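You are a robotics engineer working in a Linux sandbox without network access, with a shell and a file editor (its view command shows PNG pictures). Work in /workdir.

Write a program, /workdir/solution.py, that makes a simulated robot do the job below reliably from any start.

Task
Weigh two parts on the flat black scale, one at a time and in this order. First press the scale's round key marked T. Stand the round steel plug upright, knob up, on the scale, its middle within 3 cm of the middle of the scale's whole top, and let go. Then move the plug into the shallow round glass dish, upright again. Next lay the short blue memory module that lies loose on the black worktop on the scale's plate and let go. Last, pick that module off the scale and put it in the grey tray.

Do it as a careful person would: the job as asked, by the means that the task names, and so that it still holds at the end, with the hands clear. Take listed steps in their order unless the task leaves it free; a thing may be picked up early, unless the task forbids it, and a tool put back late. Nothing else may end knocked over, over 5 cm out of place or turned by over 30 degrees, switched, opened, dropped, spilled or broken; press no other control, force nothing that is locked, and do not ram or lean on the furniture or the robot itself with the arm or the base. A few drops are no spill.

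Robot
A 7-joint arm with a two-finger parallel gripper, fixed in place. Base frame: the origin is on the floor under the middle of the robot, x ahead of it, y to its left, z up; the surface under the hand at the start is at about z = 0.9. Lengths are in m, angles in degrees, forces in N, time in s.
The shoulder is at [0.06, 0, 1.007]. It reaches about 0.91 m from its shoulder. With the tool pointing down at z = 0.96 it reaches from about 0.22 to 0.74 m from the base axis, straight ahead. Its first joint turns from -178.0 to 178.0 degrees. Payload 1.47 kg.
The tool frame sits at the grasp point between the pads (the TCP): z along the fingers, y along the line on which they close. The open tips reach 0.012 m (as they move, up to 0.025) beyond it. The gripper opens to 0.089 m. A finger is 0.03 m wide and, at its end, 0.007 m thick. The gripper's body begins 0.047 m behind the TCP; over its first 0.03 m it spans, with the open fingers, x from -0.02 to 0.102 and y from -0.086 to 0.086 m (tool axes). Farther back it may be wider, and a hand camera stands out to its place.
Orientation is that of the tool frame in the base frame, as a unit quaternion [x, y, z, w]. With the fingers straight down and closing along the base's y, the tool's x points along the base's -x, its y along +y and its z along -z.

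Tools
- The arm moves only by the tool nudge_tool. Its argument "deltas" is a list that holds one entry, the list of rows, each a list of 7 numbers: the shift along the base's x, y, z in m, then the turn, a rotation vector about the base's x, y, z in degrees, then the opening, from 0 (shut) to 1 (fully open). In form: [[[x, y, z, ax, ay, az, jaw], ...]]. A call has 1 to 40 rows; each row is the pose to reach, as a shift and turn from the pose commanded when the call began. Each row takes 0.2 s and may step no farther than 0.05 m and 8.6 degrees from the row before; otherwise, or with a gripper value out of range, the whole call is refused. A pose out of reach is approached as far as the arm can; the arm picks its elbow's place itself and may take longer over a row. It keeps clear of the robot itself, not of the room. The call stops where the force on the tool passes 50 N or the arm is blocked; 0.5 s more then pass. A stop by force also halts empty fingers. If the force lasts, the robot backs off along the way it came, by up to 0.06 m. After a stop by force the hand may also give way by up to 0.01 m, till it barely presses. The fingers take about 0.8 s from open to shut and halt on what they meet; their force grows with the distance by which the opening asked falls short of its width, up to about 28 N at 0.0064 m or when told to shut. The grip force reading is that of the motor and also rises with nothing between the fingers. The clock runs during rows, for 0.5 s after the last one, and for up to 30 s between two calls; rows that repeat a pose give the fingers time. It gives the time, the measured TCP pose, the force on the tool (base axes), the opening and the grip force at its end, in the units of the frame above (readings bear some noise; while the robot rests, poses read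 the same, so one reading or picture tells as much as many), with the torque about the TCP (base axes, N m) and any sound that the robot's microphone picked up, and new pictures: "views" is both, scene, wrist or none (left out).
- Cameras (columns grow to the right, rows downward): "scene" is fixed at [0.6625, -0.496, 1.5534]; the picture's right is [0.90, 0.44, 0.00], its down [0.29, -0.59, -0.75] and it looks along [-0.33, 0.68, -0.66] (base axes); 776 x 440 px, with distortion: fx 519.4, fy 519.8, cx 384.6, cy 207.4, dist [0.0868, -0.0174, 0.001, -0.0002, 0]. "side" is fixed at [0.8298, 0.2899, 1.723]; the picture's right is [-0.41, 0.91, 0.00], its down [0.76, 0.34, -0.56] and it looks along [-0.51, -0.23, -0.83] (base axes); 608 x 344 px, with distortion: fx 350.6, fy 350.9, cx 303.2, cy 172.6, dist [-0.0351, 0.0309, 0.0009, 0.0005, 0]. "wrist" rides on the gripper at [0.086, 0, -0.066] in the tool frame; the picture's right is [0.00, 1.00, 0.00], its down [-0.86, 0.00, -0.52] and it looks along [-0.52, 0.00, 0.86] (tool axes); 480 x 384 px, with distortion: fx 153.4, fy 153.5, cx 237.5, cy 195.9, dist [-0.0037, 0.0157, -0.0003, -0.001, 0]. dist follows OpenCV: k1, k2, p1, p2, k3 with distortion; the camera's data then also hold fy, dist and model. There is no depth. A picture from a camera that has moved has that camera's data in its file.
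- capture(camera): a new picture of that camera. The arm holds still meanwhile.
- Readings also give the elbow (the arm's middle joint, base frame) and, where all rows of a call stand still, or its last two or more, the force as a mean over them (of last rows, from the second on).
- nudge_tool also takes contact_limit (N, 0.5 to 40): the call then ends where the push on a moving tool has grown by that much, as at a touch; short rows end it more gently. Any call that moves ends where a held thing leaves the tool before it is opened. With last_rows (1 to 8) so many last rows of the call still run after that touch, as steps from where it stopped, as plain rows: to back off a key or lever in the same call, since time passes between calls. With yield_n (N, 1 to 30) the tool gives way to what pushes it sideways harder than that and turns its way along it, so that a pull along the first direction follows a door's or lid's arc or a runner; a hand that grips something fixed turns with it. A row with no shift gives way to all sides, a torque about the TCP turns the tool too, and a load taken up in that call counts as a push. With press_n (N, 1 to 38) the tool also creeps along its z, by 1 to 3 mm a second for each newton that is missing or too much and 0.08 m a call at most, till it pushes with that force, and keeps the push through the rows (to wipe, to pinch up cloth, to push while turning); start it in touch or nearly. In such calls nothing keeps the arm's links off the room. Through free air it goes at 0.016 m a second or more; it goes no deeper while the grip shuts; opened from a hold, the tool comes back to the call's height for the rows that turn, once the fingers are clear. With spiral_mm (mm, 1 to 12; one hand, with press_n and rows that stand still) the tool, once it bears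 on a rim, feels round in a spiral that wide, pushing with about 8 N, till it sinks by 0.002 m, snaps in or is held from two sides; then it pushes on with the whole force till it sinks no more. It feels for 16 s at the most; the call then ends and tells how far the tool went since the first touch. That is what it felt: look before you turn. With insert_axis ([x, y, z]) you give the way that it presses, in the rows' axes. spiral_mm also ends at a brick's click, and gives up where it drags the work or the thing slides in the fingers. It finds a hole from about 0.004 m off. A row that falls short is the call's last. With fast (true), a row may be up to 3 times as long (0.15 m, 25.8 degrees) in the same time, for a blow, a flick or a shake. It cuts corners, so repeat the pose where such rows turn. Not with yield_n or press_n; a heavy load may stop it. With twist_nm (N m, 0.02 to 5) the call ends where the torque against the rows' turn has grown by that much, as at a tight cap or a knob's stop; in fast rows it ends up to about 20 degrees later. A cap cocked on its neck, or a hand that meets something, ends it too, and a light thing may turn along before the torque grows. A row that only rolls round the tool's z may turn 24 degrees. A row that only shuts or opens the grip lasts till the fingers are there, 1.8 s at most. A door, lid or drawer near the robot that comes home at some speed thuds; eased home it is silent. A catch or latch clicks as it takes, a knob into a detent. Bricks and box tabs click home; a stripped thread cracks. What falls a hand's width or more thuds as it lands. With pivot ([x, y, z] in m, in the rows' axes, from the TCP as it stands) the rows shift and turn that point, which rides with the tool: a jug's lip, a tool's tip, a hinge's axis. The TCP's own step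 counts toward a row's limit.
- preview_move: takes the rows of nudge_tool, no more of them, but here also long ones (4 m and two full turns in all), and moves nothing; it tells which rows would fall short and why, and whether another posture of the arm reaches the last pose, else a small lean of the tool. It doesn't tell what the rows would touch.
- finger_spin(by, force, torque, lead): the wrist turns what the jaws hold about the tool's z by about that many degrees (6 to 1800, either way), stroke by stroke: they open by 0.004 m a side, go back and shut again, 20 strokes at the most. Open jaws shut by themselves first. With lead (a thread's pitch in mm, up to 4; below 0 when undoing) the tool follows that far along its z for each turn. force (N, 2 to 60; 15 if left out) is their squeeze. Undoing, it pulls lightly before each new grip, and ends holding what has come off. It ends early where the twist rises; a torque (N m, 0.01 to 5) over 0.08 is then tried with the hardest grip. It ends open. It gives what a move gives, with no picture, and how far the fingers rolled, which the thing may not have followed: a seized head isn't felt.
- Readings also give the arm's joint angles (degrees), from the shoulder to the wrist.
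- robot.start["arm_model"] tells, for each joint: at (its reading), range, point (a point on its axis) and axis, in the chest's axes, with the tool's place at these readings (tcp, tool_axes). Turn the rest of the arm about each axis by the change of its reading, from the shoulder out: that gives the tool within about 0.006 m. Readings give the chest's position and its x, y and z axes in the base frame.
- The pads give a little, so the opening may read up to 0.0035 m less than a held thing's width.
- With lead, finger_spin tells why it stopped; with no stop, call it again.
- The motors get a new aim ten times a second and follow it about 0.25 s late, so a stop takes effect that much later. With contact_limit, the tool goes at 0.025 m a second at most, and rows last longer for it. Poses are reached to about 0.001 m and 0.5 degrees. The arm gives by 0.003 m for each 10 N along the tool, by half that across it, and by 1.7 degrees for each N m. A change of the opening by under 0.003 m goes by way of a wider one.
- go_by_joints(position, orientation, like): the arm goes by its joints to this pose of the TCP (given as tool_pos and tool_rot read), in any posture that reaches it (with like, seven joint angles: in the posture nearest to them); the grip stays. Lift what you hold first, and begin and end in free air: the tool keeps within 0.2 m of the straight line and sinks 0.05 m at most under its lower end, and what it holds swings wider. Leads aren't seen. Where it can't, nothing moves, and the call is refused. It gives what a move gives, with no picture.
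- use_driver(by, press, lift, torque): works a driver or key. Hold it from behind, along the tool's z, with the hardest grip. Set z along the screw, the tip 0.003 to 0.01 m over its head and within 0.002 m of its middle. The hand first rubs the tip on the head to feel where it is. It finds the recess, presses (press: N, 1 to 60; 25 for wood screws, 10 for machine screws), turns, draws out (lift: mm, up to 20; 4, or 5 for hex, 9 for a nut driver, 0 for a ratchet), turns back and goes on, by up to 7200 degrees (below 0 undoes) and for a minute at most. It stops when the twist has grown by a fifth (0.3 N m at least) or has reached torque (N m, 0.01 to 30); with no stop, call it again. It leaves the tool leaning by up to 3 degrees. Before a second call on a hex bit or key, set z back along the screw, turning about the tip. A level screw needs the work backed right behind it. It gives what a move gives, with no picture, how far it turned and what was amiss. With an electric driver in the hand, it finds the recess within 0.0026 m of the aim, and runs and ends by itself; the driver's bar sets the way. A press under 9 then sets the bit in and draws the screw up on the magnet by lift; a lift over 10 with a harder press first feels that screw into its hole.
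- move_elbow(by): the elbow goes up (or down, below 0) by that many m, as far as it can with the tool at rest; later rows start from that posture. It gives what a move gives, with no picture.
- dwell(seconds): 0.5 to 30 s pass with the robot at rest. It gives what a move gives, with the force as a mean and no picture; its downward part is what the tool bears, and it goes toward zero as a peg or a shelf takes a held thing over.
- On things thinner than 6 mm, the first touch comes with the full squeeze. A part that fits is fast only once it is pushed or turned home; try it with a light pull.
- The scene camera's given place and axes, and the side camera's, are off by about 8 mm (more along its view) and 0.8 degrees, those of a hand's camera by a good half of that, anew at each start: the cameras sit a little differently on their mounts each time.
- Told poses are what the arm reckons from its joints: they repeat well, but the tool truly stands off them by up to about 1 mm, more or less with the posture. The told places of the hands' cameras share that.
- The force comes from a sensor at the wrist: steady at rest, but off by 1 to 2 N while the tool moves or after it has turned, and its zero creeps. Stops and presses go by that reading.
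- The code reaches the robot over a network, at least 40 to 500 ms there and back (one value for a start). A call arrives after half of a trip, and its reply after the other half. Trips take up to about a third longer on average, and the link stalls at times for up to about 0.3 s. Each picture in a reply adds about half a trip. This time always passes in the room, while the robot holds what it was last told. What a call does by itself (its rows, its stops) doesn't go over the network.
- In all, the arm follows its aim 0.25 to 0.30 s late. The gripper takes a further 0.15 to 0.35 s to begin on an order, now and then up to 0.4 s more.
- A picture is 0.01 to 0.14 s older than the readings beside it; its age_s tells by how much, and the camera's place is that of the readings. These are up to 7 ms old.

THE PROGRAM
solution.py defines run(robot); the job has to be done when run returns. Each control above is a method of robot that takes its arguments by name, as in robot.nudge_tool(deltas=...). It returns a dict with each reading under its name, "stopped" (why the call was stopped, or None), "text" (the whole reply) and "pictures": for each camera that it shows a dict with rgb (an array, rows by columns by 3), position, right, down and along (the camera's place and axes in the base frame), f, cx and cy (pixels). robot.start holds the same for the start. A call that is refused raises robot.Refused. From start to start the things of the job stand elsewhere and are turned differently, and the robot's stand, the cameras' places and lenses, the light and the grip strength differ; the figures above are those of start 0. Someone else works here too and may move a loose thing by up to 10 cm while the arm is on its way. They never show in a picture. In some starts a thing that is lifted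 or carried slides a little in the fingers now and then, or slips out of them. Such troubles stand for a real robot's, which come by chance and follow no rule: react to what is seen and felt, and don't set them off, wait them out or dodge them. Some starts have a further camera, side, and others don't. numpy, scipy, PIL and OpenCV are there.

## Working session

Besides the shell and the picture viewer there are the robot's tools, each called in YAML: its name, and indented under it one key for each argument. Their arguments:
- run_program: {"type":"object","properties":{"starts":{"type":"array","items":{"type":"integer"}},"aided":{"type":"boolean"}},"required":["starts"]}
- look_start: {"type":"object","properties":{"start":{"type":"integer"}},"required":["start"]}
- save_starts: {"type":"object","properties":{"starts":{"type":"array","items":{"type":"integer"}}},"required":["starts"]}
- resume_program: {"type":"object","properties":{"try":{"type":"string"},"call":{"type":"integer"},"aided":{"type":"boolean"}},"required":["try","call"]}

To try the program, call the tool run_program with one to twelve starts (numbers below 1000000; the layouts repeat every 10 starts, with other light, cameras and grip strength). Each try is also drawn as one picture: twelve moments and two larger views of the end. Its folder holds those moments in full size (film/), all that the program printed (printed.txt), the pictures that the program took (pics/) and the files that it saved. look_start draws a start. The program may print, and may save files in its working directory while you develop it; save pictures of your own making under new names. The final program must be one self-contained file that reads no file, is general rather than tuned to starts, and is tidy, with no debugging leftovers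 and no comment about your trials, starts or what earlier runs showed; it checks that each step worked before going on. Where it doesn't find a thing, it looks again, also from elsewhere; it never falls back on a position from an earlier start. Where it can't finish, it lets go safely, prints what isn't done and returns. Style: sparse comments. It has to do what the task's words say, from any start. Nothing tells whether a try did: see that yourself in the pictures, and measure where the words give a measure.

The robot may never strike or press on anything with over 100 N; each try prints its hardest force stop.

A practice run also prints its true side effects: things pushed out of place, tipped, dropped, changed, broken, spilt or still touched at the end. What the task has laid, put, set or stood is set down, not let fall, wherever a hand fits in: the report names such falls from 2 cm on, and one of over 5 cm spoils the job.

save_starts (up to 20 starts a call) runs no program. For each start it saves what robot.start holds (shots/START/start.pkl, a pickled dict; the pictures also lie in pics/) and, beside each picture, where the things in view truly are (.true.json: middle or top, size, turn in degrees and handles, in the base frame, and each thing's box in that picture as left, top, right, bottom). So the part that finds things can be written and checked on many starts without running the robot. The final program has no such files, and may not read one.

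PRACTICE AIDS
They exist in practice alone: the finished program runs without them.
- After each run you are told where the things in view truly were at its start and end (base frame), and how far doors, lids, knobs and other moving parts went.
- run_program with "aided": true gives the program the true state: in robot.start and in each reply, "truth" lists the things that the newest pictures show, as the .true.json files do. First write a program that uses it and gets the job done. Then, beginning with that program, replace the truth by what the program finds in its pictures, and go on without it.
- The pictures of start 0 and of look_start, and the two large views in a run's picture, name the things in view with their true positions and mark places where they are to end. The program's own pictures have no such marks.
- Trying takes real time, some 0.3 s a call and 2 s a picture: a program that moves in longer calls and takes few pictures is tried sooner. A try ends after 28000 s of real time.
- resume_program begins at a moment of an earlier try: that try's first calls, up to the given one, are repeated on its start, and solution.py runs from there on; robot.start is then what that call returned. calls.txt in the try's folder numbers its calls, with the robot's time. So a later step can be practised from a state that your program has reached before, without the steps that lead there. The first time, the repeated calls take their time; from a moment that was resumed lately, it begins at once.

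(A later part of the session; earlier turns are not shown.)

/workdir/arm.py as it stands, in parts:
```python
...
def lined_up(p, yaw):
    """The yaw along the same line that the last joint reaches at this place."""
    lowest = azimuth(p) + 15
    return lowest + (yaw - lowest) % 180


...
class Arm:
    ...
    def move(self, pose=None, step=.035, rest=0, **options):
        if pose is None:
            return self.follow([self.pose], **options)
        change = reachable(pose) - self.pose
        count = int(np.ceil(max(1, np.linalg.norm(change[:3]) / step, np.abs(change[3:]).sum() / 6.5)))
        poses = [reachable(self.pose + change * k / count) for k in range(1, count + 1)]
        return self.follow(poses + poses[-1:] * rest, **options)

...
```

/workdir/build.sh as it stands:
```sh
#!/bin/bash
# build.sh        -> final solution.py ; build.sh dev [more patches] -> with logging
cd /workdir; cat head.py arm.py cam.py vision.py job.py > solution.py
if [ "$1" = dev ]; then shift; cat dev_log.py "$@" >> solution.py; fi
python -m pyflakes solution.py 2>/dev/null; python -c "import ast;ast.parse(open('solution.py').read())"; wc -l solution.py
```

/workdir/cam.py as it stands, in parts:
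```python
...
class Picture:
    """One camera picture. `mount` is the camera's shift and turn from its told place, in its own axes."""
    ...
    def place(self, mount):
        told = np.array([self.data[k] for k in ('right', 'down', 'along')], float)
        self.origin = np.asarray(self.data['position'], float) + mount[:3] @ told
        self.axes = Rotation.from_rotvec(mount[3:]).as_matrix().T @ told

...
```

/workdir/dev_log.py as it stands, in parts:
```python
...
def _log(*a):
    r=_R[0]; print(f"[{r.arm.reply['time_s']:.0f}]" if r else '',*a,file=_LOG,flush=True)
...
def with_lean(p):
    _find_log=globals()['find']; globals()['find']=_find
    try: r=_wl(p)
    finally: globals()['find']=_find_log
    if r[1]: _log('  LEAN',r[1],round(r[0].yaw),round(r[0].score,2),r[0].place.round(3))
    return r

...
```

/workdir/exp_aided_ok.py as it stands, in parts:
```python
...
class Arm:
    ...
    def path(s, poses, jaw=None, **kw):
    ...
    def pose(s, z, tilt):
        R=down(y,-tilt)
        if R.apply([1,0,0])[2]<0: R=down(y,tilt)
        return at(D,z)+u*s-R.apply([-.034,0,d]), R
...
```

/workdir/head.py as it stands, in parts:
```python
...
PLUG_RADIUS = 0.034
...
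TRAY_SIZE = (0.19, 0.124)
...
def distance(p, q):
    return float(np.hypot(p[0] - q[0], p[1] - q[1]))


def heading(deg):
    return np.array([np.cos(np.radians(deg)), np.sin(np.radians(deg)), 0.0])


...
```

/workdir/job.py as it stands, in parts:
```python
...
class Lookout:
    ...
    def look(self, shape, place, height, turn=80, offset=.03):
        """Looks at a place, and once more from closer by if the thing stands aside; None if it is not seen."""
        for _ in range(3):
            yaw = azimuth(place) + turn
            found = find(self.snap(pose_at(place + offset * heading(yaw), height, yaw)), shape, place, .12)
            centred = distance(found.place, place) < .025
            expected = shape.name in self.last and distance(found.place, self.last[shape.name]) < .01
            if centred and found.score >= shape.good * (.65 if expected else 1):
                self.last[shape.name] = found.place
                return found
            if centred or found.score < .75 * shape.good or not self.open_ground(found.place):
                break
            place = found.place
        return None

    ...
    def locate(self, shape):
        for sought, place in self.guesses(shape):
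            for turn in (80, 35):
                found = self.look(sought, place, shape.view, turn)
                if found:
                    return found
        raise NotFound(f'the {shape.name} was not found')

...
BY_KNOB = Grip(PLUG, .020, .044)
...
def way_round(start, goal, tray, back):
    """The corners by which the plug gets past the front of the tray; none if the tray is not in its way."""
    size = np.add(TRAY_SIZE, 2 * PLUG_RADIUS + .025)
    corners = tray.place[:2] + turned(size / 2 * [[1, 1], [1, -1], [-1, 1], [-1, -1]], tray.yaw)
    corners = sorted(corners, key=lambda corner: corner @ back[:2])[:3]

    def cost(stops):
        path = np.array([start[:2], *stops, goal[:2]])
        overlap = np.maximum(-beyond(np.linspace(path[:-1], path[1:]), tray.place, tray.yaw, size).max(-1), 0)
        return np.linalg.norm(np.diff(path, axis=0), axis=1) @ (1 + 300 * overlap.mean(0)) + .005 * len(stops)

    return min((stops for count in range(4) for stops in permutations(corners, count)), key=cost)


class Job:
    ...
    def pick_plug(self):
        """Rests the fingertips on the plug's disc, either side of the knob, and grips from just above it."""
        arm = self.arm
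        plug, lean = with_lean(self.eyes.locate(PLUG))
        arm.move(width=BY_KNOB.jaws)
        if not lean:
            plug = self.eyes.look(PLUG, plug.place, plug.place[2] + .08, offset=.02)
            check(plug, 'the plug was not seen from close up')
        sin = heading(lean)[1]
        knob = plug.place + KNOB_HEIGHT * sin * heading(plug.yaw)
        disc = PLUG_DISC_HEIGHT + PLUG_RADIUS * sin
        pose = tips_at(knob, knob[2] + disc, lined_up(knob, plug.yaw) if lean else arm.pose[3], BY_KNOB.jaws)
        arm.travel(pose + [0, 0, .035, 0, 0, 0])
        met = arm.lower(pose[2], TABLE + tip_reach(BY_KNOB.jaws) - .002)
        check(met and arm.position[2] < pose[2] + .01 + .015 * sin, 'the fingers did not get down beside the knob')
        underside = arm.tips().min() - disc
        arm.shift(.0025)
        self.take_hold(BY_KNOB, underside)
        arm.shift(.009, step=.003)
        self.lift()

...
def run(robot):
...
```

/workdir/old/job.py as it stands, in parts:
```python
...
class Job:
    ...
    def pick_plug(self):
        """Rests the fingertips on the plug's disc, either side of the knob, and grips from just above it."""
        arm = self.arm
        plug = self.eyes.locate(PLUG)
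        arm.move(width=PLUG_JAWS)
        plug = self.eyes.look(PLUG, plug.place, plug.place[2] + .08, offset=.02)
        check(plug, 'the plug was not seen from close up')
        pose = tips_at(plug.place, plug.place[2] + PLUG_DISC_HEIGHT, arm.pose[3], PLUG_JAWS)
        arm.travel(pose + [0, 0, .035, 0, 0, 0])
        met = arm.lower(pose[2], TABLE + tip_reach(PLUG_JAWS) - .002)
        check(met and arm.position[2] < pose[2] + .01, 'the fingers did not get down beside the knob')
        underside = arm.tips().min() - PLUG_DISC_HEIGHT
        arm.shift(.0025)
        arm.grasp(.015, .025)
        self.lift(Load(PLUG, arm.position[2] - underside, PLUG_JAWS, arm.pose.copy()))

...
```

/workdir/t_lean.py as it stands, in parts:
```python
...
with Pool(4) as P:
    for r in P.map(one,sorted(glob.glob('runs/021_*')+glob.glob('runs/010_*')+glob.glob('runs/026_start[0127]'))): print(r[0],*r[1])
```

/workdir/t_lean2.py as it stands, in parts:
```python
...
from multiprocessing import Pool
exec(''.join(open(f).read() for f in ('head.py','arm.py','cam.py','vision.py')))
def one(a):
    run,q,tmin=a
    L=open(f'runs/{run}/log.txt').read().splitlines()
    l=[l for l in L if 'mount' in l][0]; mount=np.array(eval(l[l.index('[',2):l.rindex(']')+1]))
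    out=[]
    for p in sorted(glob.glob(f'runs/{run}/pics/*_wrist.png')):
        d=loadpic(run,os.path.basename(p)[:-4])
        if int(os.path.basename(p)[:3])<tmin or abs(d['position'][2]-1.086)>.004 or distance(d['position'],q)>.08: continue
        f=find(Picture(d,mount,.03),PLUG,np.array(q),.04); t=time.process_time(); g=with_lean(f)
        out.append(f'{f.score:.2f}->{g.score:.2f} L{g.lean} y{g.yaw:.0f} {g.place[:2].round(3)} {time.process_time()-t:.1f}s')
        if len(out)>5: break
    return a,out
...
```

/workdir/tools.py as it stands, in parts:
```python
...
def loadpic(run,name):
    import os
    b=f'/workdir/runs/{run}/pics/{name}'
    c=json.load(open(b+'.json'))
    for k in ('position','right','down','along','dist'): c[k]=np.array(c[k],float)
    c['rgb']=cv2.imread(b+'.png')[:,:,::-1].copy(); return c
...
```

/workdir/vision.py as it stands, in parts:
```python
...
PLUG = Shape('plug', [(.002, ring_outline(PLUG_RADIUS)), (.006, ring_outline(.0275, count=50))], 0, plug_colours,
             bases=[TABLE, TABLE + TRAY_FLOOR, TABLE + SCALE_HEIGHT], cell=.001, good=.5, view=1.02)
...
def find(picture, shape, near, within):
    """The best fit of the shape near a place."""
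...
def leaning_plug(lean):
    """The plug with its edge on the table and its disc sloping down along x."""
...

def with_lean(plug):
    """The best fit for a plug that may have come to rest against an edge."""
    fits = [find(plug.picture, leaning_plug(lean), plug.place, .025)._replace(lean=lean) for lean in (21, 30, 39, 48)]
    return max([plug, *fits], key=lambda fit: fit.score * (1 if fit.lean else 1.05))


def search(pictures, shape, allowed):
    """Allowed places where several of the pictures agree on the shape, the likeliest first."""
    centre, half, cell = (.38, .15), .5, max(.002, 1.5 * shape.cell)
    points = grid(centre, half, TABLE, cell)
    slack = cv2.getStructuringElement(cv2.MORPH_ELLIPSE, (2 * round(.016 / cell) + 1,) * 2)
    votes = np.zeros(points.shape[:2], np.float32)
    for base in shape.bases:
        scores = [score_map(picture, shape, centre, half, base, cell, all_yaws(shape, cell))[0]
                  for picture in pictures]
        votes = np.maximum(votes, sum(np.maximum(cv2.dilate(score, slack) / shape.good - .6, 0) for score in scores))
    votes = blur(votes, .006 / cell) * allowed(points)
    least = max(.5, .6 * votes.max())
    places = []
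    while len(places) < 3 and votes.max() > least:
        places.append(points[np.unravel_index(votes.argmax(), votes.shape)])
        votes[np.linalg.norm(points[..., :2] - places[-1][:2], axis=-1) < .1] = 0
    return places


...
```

View /workdir/v/lean.png

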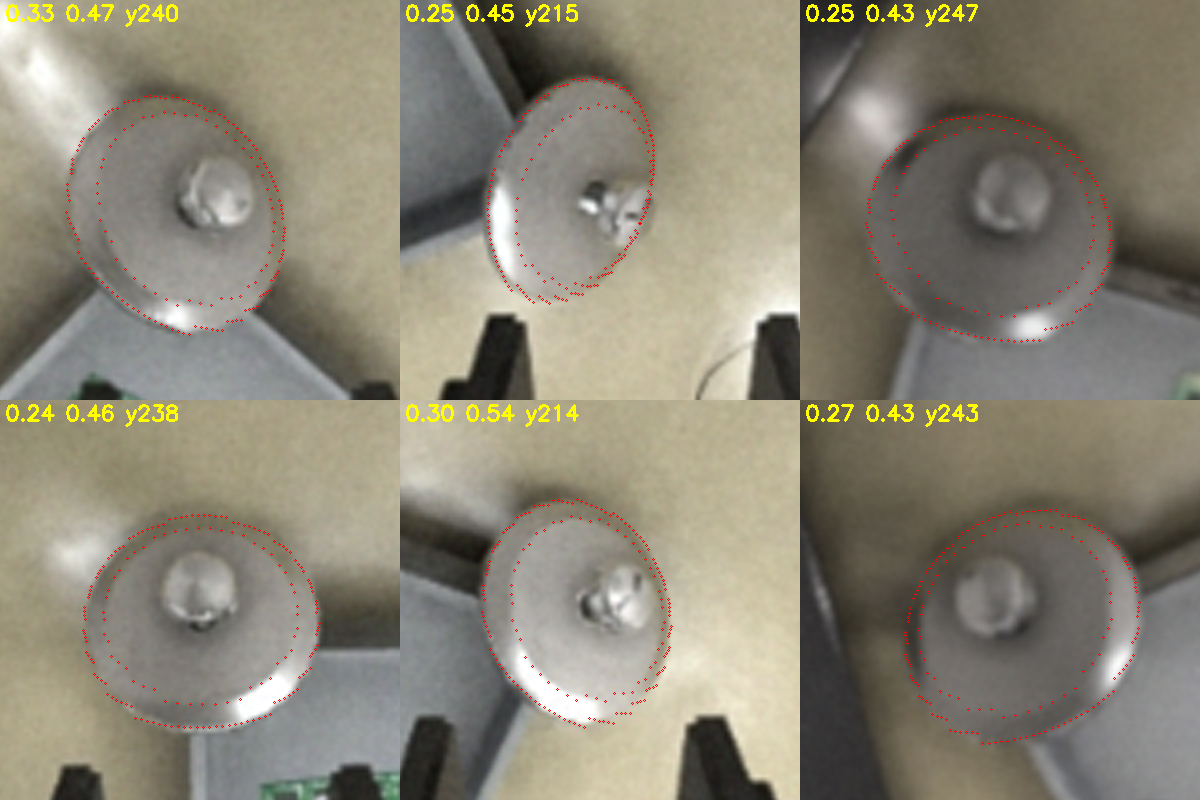

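```bash
cd /workdir && python - <<'E'
s=open('vision.py').read()
a=s.index("def with_lean(plug):"); b=s.index("def search(")
s=s[:a]+'''def with_lean(plug):
    """The best fit for a plug that may lean on an edge; by outline alone, as it then mirrors the bench."""
    def fit(shape):
        return find(plug.picture, shape._replace(colours=lambda *_: 1), plug.place, .025)

    leaning = max((fit(leaning_plug(lean))._replace(lean=lean) for lean in (21, 30, 39, 48)), key=lambda f: f.score)
    return leaning if leaning.score > 1.05 * fit(PLUG).score else plug


'''+s[b:]
open('vision.py','w').write(s)
E
python t_lean2.py
cat > t_lean4.py <<'E'
import re,glob,time,os,sys
from tools import loadpic
from multiprocessing import Pool
exec(''.join(open(f).read() for f in ('head.py','arm.py','cam.py','vision.py')))
def one(run):
    L=open(f'{run}/log.txt').read().splitlines()
    if not any('mount' in l for l in L): return run,[]
    l=[l for l in L if 'mount' in l][0]; mount=np.array(eval(l[l.index('[',2):l.rindex(']')+1]))
    places={tuple(np.round([float(x) for x in m[1].split()],2)) for l in L if (m:=re.search(r'find plug \[(.*?)\].* s0\.[4-9]',l))}
    out=[]
    for p in sorted(glob.glob(f'{run}/pics/*_wrist.png')):
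        d=loadpic(run[5:],os.path.basename(p)[:-4])
        if abs(d['position'][2]-1.086)>.004: continue
        for q in places:
            if distance(d['position'],q)<.07:
                f=find(Picture(d,mount,.03),PLUG,np.array(q),.02)
                fit=lambda sh: find(f.picture,sh._replace(colours=lambda *_:1),f.place,.025)
                r,k=max((fit(leaning_plug(k)).score,k) for k in (21,30,39,48)); fl=fit(PLUG).score
                out.append(f'{f.score:.2f}:{r/fl:.2f}'+(f'L{k}({r:.2f})' if r>1.05*fl else ''))
                break
    return run[5:],out
with Pool(4) as P:
    for r in P.map(one,sorted(glob.glob('runs/028_*')+glob.glob('runs/030_start[04]')+glob.glob('runs/010_*'))): print(r[0],*r[1])
E
python t_lean4.py
```

```text
('030_start1', (0.487, 0.177, 0.9), 70)
   0.26->0.47 L48 y240 [0.492 0.184] 1.4s
   0.36->0.46 L39 y244 [0.492 0.185] 1.3s
   0.25->0.51 L48 y241 [0.492 0.184] 1.3s
   0.30->0.42 L48 y240 [0.492 0.184] 1.3s
   0.25->0.47 L48 y240 [0.492 0.184] 1.3s
   0.33->0.50 L48 y244 [0.492 0.184] 1.3s
('029_start1', (0.323, 0.285, 0.9), 70)
   0.22->0.54 L48 y215 [0.33  0.289] 1.4s
('029_start4', (0.536, 0.021, 0.9), 50)
   0.28->0.43 L48 y247 [0.54 0.03] 1.4s
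   0.35->0.43 L48 y244 [0.54 0.03] 1.4s
   0.30->0.43 L48 y243 [0.54 0.03] 1.4s
   0.33->0.42 L48 y243 [0.54 0.03] 1.3s
   0.30->0.43 L48 y244 [0.54 0.03] 1.3s
   0.34->0.41 L48 y244 [0.54 0.03] 1.3s
('029_start1', (0.209, 0.327, 0.9), 0)
   0.12->0.32 L21 y59 [0.214 0.337] 1.4s
('029_start1', (0.642, 0.358, 0.9), 0)
   0.16->0.23 L48 y233 [0.612 0.318] 1.3s
('029_start1', (0.662, 0.164, 0.9), 100)
   0.21->0.28 L39 y141 [0.642 0.168] 1.4s
   0.18->0.25 L39 y41 [0.665 0.168] 1.3s
('029_start4', (0.462, 0.176, 0.9), 50)
   0.21->0.28 L30 y247 [0.46  0.165] 1.4s
   0.18->0.27 L48 y250 [0.458 0.164] 1.3s
010_start20 0.77:0.79 0.81:0.86 0.81:0.87 0.76:0.84 0.09:2.19L48(0.22) 0.07:2.05L48(0.21)
010_start21 0.65:0.82 0.76:0.87 0.77:0.86 0.66:0.86 0.11:1.54L48(0.19) 0.09:1.76L48(0.19)
010_start22 0.77:0.75 0.83:0.85 0.82:0.84 0.79:0.85
010_start23 0.70:0.74 0.71:0.90 0.73:0.87 0.62:0.89 0.08:1.77L48(0.21) 0.08:2.22L48(0.23)
010_start24 0.82:0.71 0.83:0.84 0.83:0.84 0.71:0.90 0.07:1.86L48(0.17) 0.08:1.53L39(0.15)
010_start25 0.75:0.82 0.73:0.90 0.71:0.91 0.65:0.94 0.09:1.88L48(0.24) 0.08:1.48L48(0.19) 0.05:2.02L39(0.23)
010_start26 0.67:0.77 0.81:0.86 0.80:0.86 0.66:0.86 0.11:1.70L48(0.20) 0.11:1.75L48(0.20)
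runs/010_start27
010_start28 0.74:0.81 0.79:0.85 0.80:0.85 0.70:0.89 0.09:1.97L48(0.24) 0.10:1.86L48(0.23)
010_start29 0.75:0.76 0.83:0.86 0.84:0.85 0.71:0.85 0.08:1.60L48(0.18) 0.09:1.67L48(0.19) 0.09:1.71L48(0.19)
028_start30 0.79:0.75 0.83:0.86 0.83:0.85 0.77:0.85 0.10:1.76L48(0.19) 0.10:1.79L48(0.19)
028_start31 0.73:0.85 0.77:0.86 0.77:0.87 0.74:0.84 0.12:1.51L48(0.24) 0.10:1.72L48(0.25)
028_start32 0.68:0.81 0.67:0.95 0.66:0.94 0.66:0.86 0.09:2.21L48(0.23) 0.09:2.14L48(0.21)
028_start33 0.74:0.75 0.76:0.92 0.77:0.91 0.69:0.87 0.09:1.79L48(0.20) 0.08:1.95L48(0.20)
028_start34 0.79:0.76 0.84:0.85 0.83:0.85 0.68:0.92 0.09:1.85L48(0.16) 0.10:1.59L48(0.16)
028_start35 0.65:0.78 0.71:0.92 0.70:0.93 0.57:0.96 0.06:2.21L48(0.18) 0.06:2.32L48(0.17)
028_start36 0.64:0.82 0.72:0.90 0.71:0.90 0.58:0.88 0.09:2.22L48(0.22) 0.08:2.01L48(0.22)
028_start37 0.56:0.88 0.76:0.86 0.77:0.87 0.48:1.39L21(0.66) 0.02:1.93L39(0.09) 0.49:1.49L21(0.73) 0.01:2.73L39(0.08) 0.51:1.47L21(0.76) 0.76:0.86 0.77:0.85 0.70:0.89 0.08:1.66L48(0.17) 0.10:1.40L48(0.18) 0.09:1.02
028_start38 0.77:0.82 0.81:0.87 0.82:0.87 0.69:0.88 0.06:1.68L48(0.18) 0.07:1.73L48(0.19)
028_start39 0.73:0.79 0.83:0.88 0.84:0.86 0.69:0.84 0.08:1.89L48(0.18) 0.08:2.00L48(0.19) 0.10:1.89L48(0.21)
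030_start0 0.72:0.81 0.22:0.78 0.74:0.87 0.73:0.87 0.46:1.44L21(0.67) 0.75:0.87 0.75:0.86 0.45:1.50L21(0.67) 0.74:0.87 0.75:0.85 0.63:0.94
030_start4 0.70:0.84 0.43:1.58L21(0.68) 0.72:0.86 0.73:0.91 0.32:0.81 0.71:0.91 0.73:0.92 0.43:1.55L21(0.66) 0.57:1.32L21(0.75) 0.72:0.89 0.73:0.91 0.59:0.94
```

```bash
cd /workdir && python - <<'E'
def sub(s,a,b,n=1):
    assert s.count(a)==n,(a,s.count(a)); return s.replace(a,b)
s=open('job.py').read()
s=sub(s,"""            centred = distance(found.place, place) < .025
""","""            if shape.name == PLUG.name and found.score < .65:
                found = with_lean(found)
            centred = distance(found.place, place) < .025
""")
s=sub(s,"""        plug, lean = with_lean(self.eyes.locate(PLUG))
        arm.move(width=BY_KNOB.jaws)
        if not lean:
""","""        plug = self.eyes.locate(PLUG)
        arm.move(width=BY_KNOB.jaws)
        if not plug.lean:
""")
s=sub(s,"sin = heading(lean)[1]","sin = heading(plug.lean)[1]")
s=sub(s,"lined_up(knob, plug.yaw) if lean else arm.pose[3]","lined_up(knob, plug.yaw) if plug.lean else arm.pose[3]")
s=sub(s,"size = np.add(TRAY_SIZE, 2 * PLUG_RADIUS + .025)","size = np.add(TRAY_SIZE, 2 * (PLUG_RADIUS + .02))")
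open('job.py','w').write(s)
s=open('dev_log.py').read()
s=sub(s,"if r[1]: _log('  LEAN',r[1],round(r[0].yaw),round(r[0].score,2),r[0].place.round(3))","if r.lean: _log('  LEAN',r.lean,round(r.yaw),round(r.score,2),r.place.round(3))")
open('dev_log.py','w').write(s)
E
cat mkres.py; python mkres.py runs/030_start1 172 weigh_plug store_plug; cat dev_res.py; ./build.sh dev dev_res.py
```

```text
# mkres.py RUNDIR TIME step... : writes dev_res.py (resume patch) and prints the call number
import sys,re
run,t=sys.argv[1],float(sys.argv[2]); steps=sys.argv[3:]
last={}; mount=None; scale=None
for l in open(f'runs/{run}/log.txt'):
    m=re.match(r'\[(\d+)\]',l)
    if not m: continue
    if 'mount' in l: mount=l[l.index('[',2):l.rindex(']')+1]
    f=re.search(r'find (\w+) \[(.*?)\] y(-?\d+)',l)
    if f and f[1]!='display' and (float(m[1])<=t or f[1]=='module' and 'after' not in last):
        last[f[1]]=[float(x) for x in f[2].split()]
        if f[1]=='module' and float(m[1])>t: last['after']=1
        if f[1]=='scale': scale=(last['scale'],float(f[3]))
last.pop('after',0)
call=max(int(l.split()[0]) for l in open(f'runs/{run}/calls.txt') if l[0].isdigit() and float(l.split()[1])<=t)
open('dev_res.py','w').write(f'''
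def run(robot):
    job=Job(robot); _R[0]=job
    job.eyes.mount=np.array({mount})
    job.eyes.last.update({{k:np.array(v) for k,v in {last}.items()}})
    job.scale=Found(np.array({scale[0]}),{scale[1]},1,None)
    job.arm.release(.038)
    for st in {steps}:
        e=job.attempt(getattr(job,st)); print(st,e)
        if e: break
''')
print(call,last)

def run(robot):
    job=Job(robot); _R[0]=job
    job.eyes.mount=np.array([-0.00035, -0.00125, -0.0071, -0.00439, -0.00131, -0.01012])
    job.eyes.last.update({k:np.array(v) for k,v in {'scale': [0.54, -0.095, 0.9], 'tray': [0.468, 0.169, 0.9], 'module': [0.504, 0.117, 0.903]}.items()})
    job.scale=Found(np.array([0.54, -0.095, 0.9]),45.0,1,None)
    job.arm.release(.038)
    for st in ['store_module']:
        e=job.attempt(getattr(job,st)); print(st,e)
        if e: break
1148 solution.pyTraceback (most recent call last):
  File "/workdir/mkres.py", line 5, in <module>
    for l in open(f'runs/{run}/log.txt'):
             ~~~~^^^^^^^^^^^^^^^^^^^^^^^
FileNotFoundError: [Errno 2] No such file or directory: 'runs/runs/030_start1/log.txt'
```

```bash
cd /workdir && sed -i "s/    job.arm.release(.038)/    job.eyes.scale=job.scale\n    job.arm.release(.038)/" mkres.py && python mkres.py 030_start1 172 weigh_plug store_plug && sed -i "s/'plug': \[[^]]*\]/'plug': [0.48,0.173,0.974]/" dev_res.py && cat dev_res.py && ./build.sh dev dev_res.py
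```

```text
71 {'scale': [0.576, 0.01, 0.9], 'tray': [0.45, 0.29, 0.9], 'plug': [0.637, 0.069, 0.918], 'dish': [0.209, 0.327, 0.9]}

def run(robot):
    job=Job(robot); _R[0]=job
    job.eyes.mount=np.array([-0.00316, 0.00501, -0.00631, -0.00361, -0.00075, 0.0153])
    job.eyes.last.update({k:np.array(v) for k,v in {'scale': [0.576, 0.01, 0.9], 'tray': [0.45, 0.29, 0.9], 'plug': [0.48,0.173,0.974], 'dish': [0.209, 0.327, 0.9]}.items()})
    job.scale=Found(np.array([0.576, 0.01, 0.9]),45.0,1,None)
    job.eyes.scale=job.scale
    job.arm.release(.038)
    for st in ['weigh_plug', 'store_plug']:
        e=job.attempt(getattr(job,st)); print(st,e)
        if e: break
1149 solution.py
```

resume_program:
  try: "030_start1"
  call: 71
  aided: true

```text
start 1: the program ran to its end; ended at 417 s after 106 calls; force stops 0; side effects: none; picture: runs/031_start1/film.png
truly, at the start (base frame, m): bench scale tare button middle [0.614, -0.029, 0.919], slid to -0.0 (shut 0.0, open 0.002); plug middle [0.37, 0.174, 0.913], turned 146.0 degrees; bench scale pan top [0.649, 0.084, 0.918], turned -45.0 degrees; glass dish middle [0.209, 0.327, 0.907], turned 162.0 degrees; laptop memory module middle [0.631, 0.339, 0.905], turned 117.0 degrees; laptop tray middle [0.45, 0.293, 0.916], turned 147.0 degrees; laptop memory module middle [0.49, 0.289, 0.905], turned 154.0 degrees; thick silicone tubing middle [0.638, 0.531, 1.087]; memory module middle [0.63, 0.362, 0.902], turned -54.0 degrees; thin PTFE tubing middle [0.717, 0.479, 1.154]; thin PTFE tubing middle [0.607, 0.499, 0.972]; bench scale middle [0.636, 0.071, 0.909], turned -45.0 degrees; memory module middle [0.634, 0.403, 0.901], turned -54.0 degrees; flow cell middle [0.563, 0.524, 0.943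], turned -66.0 degrees; white vent plug middle [0.537, 0.606, 1.034], turned -45.0 degrees; thick silicone tubing middle [0.675, 0.529, 1.056]
truly, at the end (base frame, m): bench scale tare button middle [0.614, -0.029, 0.919], slid to -0.0 (shut 0.0, open 0.002); plug middle [0.203, 0.333, 0.917], turned -155.0 degrees; bench scale pan top [0.649, 0.084, 0.918], turned -45.0 degrees; glass dish middle [0.203, 0.333, 0.907], turned 162.0 degrees; laptop memory module middle [0.631, 0.339, 0.905], turned 117.0 degrees; laptop tray middle [0.45, 0.294, 0.916], turned 148.0 degrees; laptop memory module middle [0.49, 0.29, 0.905], turned 155.0 degrees; memory module middle [0.429, 0.601, 0.919], turned -71.0 degrees; memory module middle [0.442, 0.597, 0.919], turned -71.0 degrees; memory module middle [0.458, 0.586, 0.933], turned -71.0 degrees; slotted board rack middle [0.453, 0.6, 0.915], turned -71.0 degrees; memory module middle [0.467, 0.591, 0.92], turned -71.0 degrees; memory module middle [0.47, 0.616, 0.919], turned -71.0 degrees; flow cell middle [0.563, 0.524, 0.943], turned -66.0 degrees; white vent plug middle [0.495, 0.636, 1.014], turned -45.0 degrees; blue ported cap middle [0.504, 0.646, 0.966], turned -45.0 degrees
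truly, parts that move: bench scale tare button slides from 0 (shut) to 2 (open) mm: -0 at the start, -0 to -0 on the way, -0 at the end; white tube clamp turns from 0 (shut) to 60 (open) degrees: -0 at the start, -0 to -0 on the way, -0 at the end; pump power switch turns from -14 (shut) to 14 (open) degrees: 14 at the start, 14 to 14 on the way, 14 at the end
SLIP [0.6356 0.0915 0.9745]
weigh_plug None
store_plug None
```

```bash
cd /workdir && cut -c1-140 runs/031_start1/log.txt; python mkres.py 029_start4 147 weigh_plug store_plug && sed -i "s/'plug': \[[^]]*\]/'plug': [0.534,0.022,0.98]/" dev_res.py && ./build.sh dev dev_res.py
```

```text
[176] STEP weigh_plug
[190]   search scale [[0.575, 0.009]]
[194]   find scale [0.576 0.01  0.9  ] y45 s0.70 d1 err 0.7
[198]   find tray [0.453 0.295 0.9  ] y147 s0.55 d6 err 3.2
[200]   find plug [0.494 0.188 0.904] y0 s0.27 d21 err 13.2 z0.933 t48
[200]   LEAN 48 240 0.44 [0.492 0.184 0.9  ]
[205]   find plug [0.498 0.19  0.918] y0 s0.33 d24 err 16.3 z0.933 t48
[205]   LEAN 48 240 0.47 [0.492 0.184 0.9  ]
[220]   search plug [[0.494, 0.184]]
[228]   find plug [0.492 0.189 0.9  ] y0 s0.25 d5 err 13.2 z0.933 t48
[228]   LEAN 48 241 0.49 [0.492 0.184 0.9  ]
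[242]     stop stopped in row 18: the force [0.4851, 0.1702, 0.956, 61.0239, 0.0581, 0.0987] tips [0.9311 0.9312]
[245]     grasp 0.0201
[248]   WAY [[0.515, 0.117]]
[258]     stop stopped in row 20: the force [0.6362, 0.0697, 0.9763, 86.9999, 0.0747, 0.2452] tips [0.9502 0.9504]
[266]   find plug [0.636 0.096 0.918] y0 s0.79 d27 err 0.7 z0.931 t0
[268]   find plug [0.635 0.096 0.918] y0 s0.76 d0 err 0.3 z0.931 t0
[270]   find scale [0.576 0.01  0.9  ] y45 s0.69 d0 err 0.7
[270] MISS the plug is not in its place on the scale None [0.5806 0.0396 1.0393] 0.0441
[276]   find scale [0.576 0.01  0.9  ] y45 s0.71 d0 err 0.7
[281]   find tray [0.451 0.29  0.9  ] y147 s0.62 d5 err 4.1
[284]   find plug [0.635 0.096 0.918] y0 s0.76 d0 err 0.3 z0.931 t0
[287]   find plug [0.636 0.096 0.918] y0 s0.80 d0 err 0.7 z0.931 t0
[296]     stop stopped in row 19: the force [0.6355, 0.0961, 0.9483, 89.3512, -0.3232, -0.1639] tips [0.9235 0.9233]
[299]     grasp 0.0201
[302]   WAY []
[305] SLIP [0.6356 0.0915 0.9745] 0.008
[311]   find scale [0.576 0.01  0.9  ] y45 s0.68 d0 err 0.7
[315]   find tray [0.451 0.29  0.9  ] y147 s0.61 d0 err 4.1
[318]   find plug [0.638 0.096 0.918] y0 s0.77 d4 err 0.8 z0.931 t0
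[321]   find plug [0.638 0.096 0.918] y0 s0.79 d1 err 1.2 z0.931 t0
[330]     stop stopped in row 20: the force [0.6375, 0.0955, 0.9483, 89.5136, -0.2428, -0.0821] tips [0.9235 0.9234]
[333]     grasp 0.0198
[336]   WAY []
[341]     stop stopped in row 8: the force  [0.6365, 0.0699, 0.9572, 86.7588, 0.1528, 0.3285] tips [0.9311 0.9313]
[351]   find plug [0.637 0.069 0.918] y0 s0.77 d1 err 0.6 z0.931 t0
[353]   find scale [0.576 0.01  0.9  ] y43 s0.68 d0 err 0.7
[353] STEP store_plug
[359]   find dish [0.208 0.326 0.9  ] y0 s0.65 d1 err 0.7
[363]   find plug [0.638 0.07  0.918] y0 s0.77 d1 err 0.5 z0.931 t0
[366]   find plug [0.638 0.07  0.918] y0 s0.80 d1 err 0.6 z0.931 t0
[376]     stop stopped in row 20: the force [0.6376, 0.0699, 0.9481, 86.7592, 0.0046, -0.162] tips [0.9233 0.9232]
[378]     grasp 0.0198
[381]   WAY [[0.513, 0.112], [0.263, 0.273]]
[387]   find dish [0.208 0.326 0.9  ] y0 s0.70 d0 err 0.7
[395]     stop stopped in row 18: the force [0.2001, 0.3357, 0.9476, 133.5877, -0.1053, -0.0452] tips [0.9216 0.9216]
[407]     stop stopped in row 16: the force [0.2009, 0.3331, 0.9447, 133.5418, 4.9824, 0.0177] tips [0.9175 0.9175]
[411]     stop stopped in row 14: the force [0.2021, 0.3336, 0.9374, 133.4794, 1.6543, 0.2124] tips [0.9109 0.911 ]
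[417]   find plug [0.203 0.333 0.904] y0 s0.66 d1 err 0.6 z0.917 t0
67 {'scale': [0.576, -0.131, 0.9], 'plug': [0.635, -0.07, 0.918], 'dish': [0.269, 0.232, 0.9]}
1149 solution.py
```

resume_program:
  try: "029_start4"
  call: 67
  aided: true

```text
start 4: the program ran to its end; ended at 313 s after 79 calls; force stops 0; side effects: none; picture: runs/032_start4/film.png
truly, at the start (base frame, m): bench scale tare button middle [0.615, -0.17, 0.919], slid to -0.0 (shut 0.0, open 0.002); plug middle [0.418, -0.019, 0.913], turned 57.0 degrees; bench scale pan top [0.649, -0.058, 0.918], turned -45.0 degrees; glass dish middle [0.268, 0.231, 0.907], turned -164.0 degrees; laptop memory module middle [0.631, 0.198, 0.905], turned 117.0 degrees; laptop tray middle [0.496, 0.127, 0.916], turned -26.0 degrees; laptop memory module middle [0.455, 0.126, 0.905], turned -19.0 degrees; memory module middle [0.63, 0.221, 0.902], turned -54.0 degrees; luer collar middle [0.647, 0.372, 1.136], turned -46.0 degrees; memory module middle [0.634, 0.262, 0.901], turned -54.0 degrees; flow cell middle [0.563, 0.383, 0.943], turned -66.0 degrees; bench scale middle [0.636, -0.07, 0.909], turned -45.0 degrees; thick silicone tubing middle [0.638, 0.39, 1.087]; memory module middle [0.458, 0.445, 0.933], turned -71.0 degrees; white vent plug middle [0.537, 0.464, 1.034], turned -45.0 degrees; thin PTFE tubing middle [0.717, 0.337, 1.154]
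truly, at the end (base frame, m): bench scale tare button middle [0.615, -0.17, 0.919], slid to -0.0 (shut 0.0, open 0.002); plug middle [0.263, 0.238, 0.917], turned 102.0 degrees; bench scale pan top [0.649, -0.058, 0.918], turned -45.0 degrees; glass dish middle [0.263, 0.238, 0.907], turned -163.0 degrees; laptop memory module middle [0.631, 0.198, 0.905], turned 117.0 degrees; laptop tray middle [0.496, 0.128, 0.916], turned -26.0 degrees; laptop memory module middle [0.455, 0.126, 0.905], turned -19.0 degrees; memory module middle [0.429, 0.46, 0.919], turned -71.0 degrees; memory module middle [0.458, 0.445, 0.933], turned -71.0 degrees; memory module middle [0.442, 0.456, 0.919], turned -71.0 degrees; slotted board rack middle [0.453, 0.458, 0.915], turned -71.0 degrees; memory module middle [0.468, 0.45, 0.92], turned -71.0 degrees; memory module middle [0.471, 0.475, 0.919], turned -71.0 degrees; flow cell middle [0.563, 0.383, 0.943], turned -66.0 degrees; white vent plug middle [0.495, 0.495, 1.014], turned -45.0 degrees; blue ported cap middle [0.504, 0.505, 0.966], turned -45.0 degrees
truly, parts that move: bench scale tare button slides from 0 (shut) to 2 (open) mm: -0 at the start, -0 to -0 on the way, -0 at the end; white tube clamp turns from 0 (shut) to 60 (open) degrees: -0 at the start, -0 to -0 on the way, -0 at the end; pump power switch turns from -14 (shut) to 14 (open) degrees: 14 at the start, 14 to 14 on the way, 14 at the end
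weigh_plug None
store_plug None
```

```bash
cd /workdir; ./build.sh dev
```

```text
1138 solution.py
```

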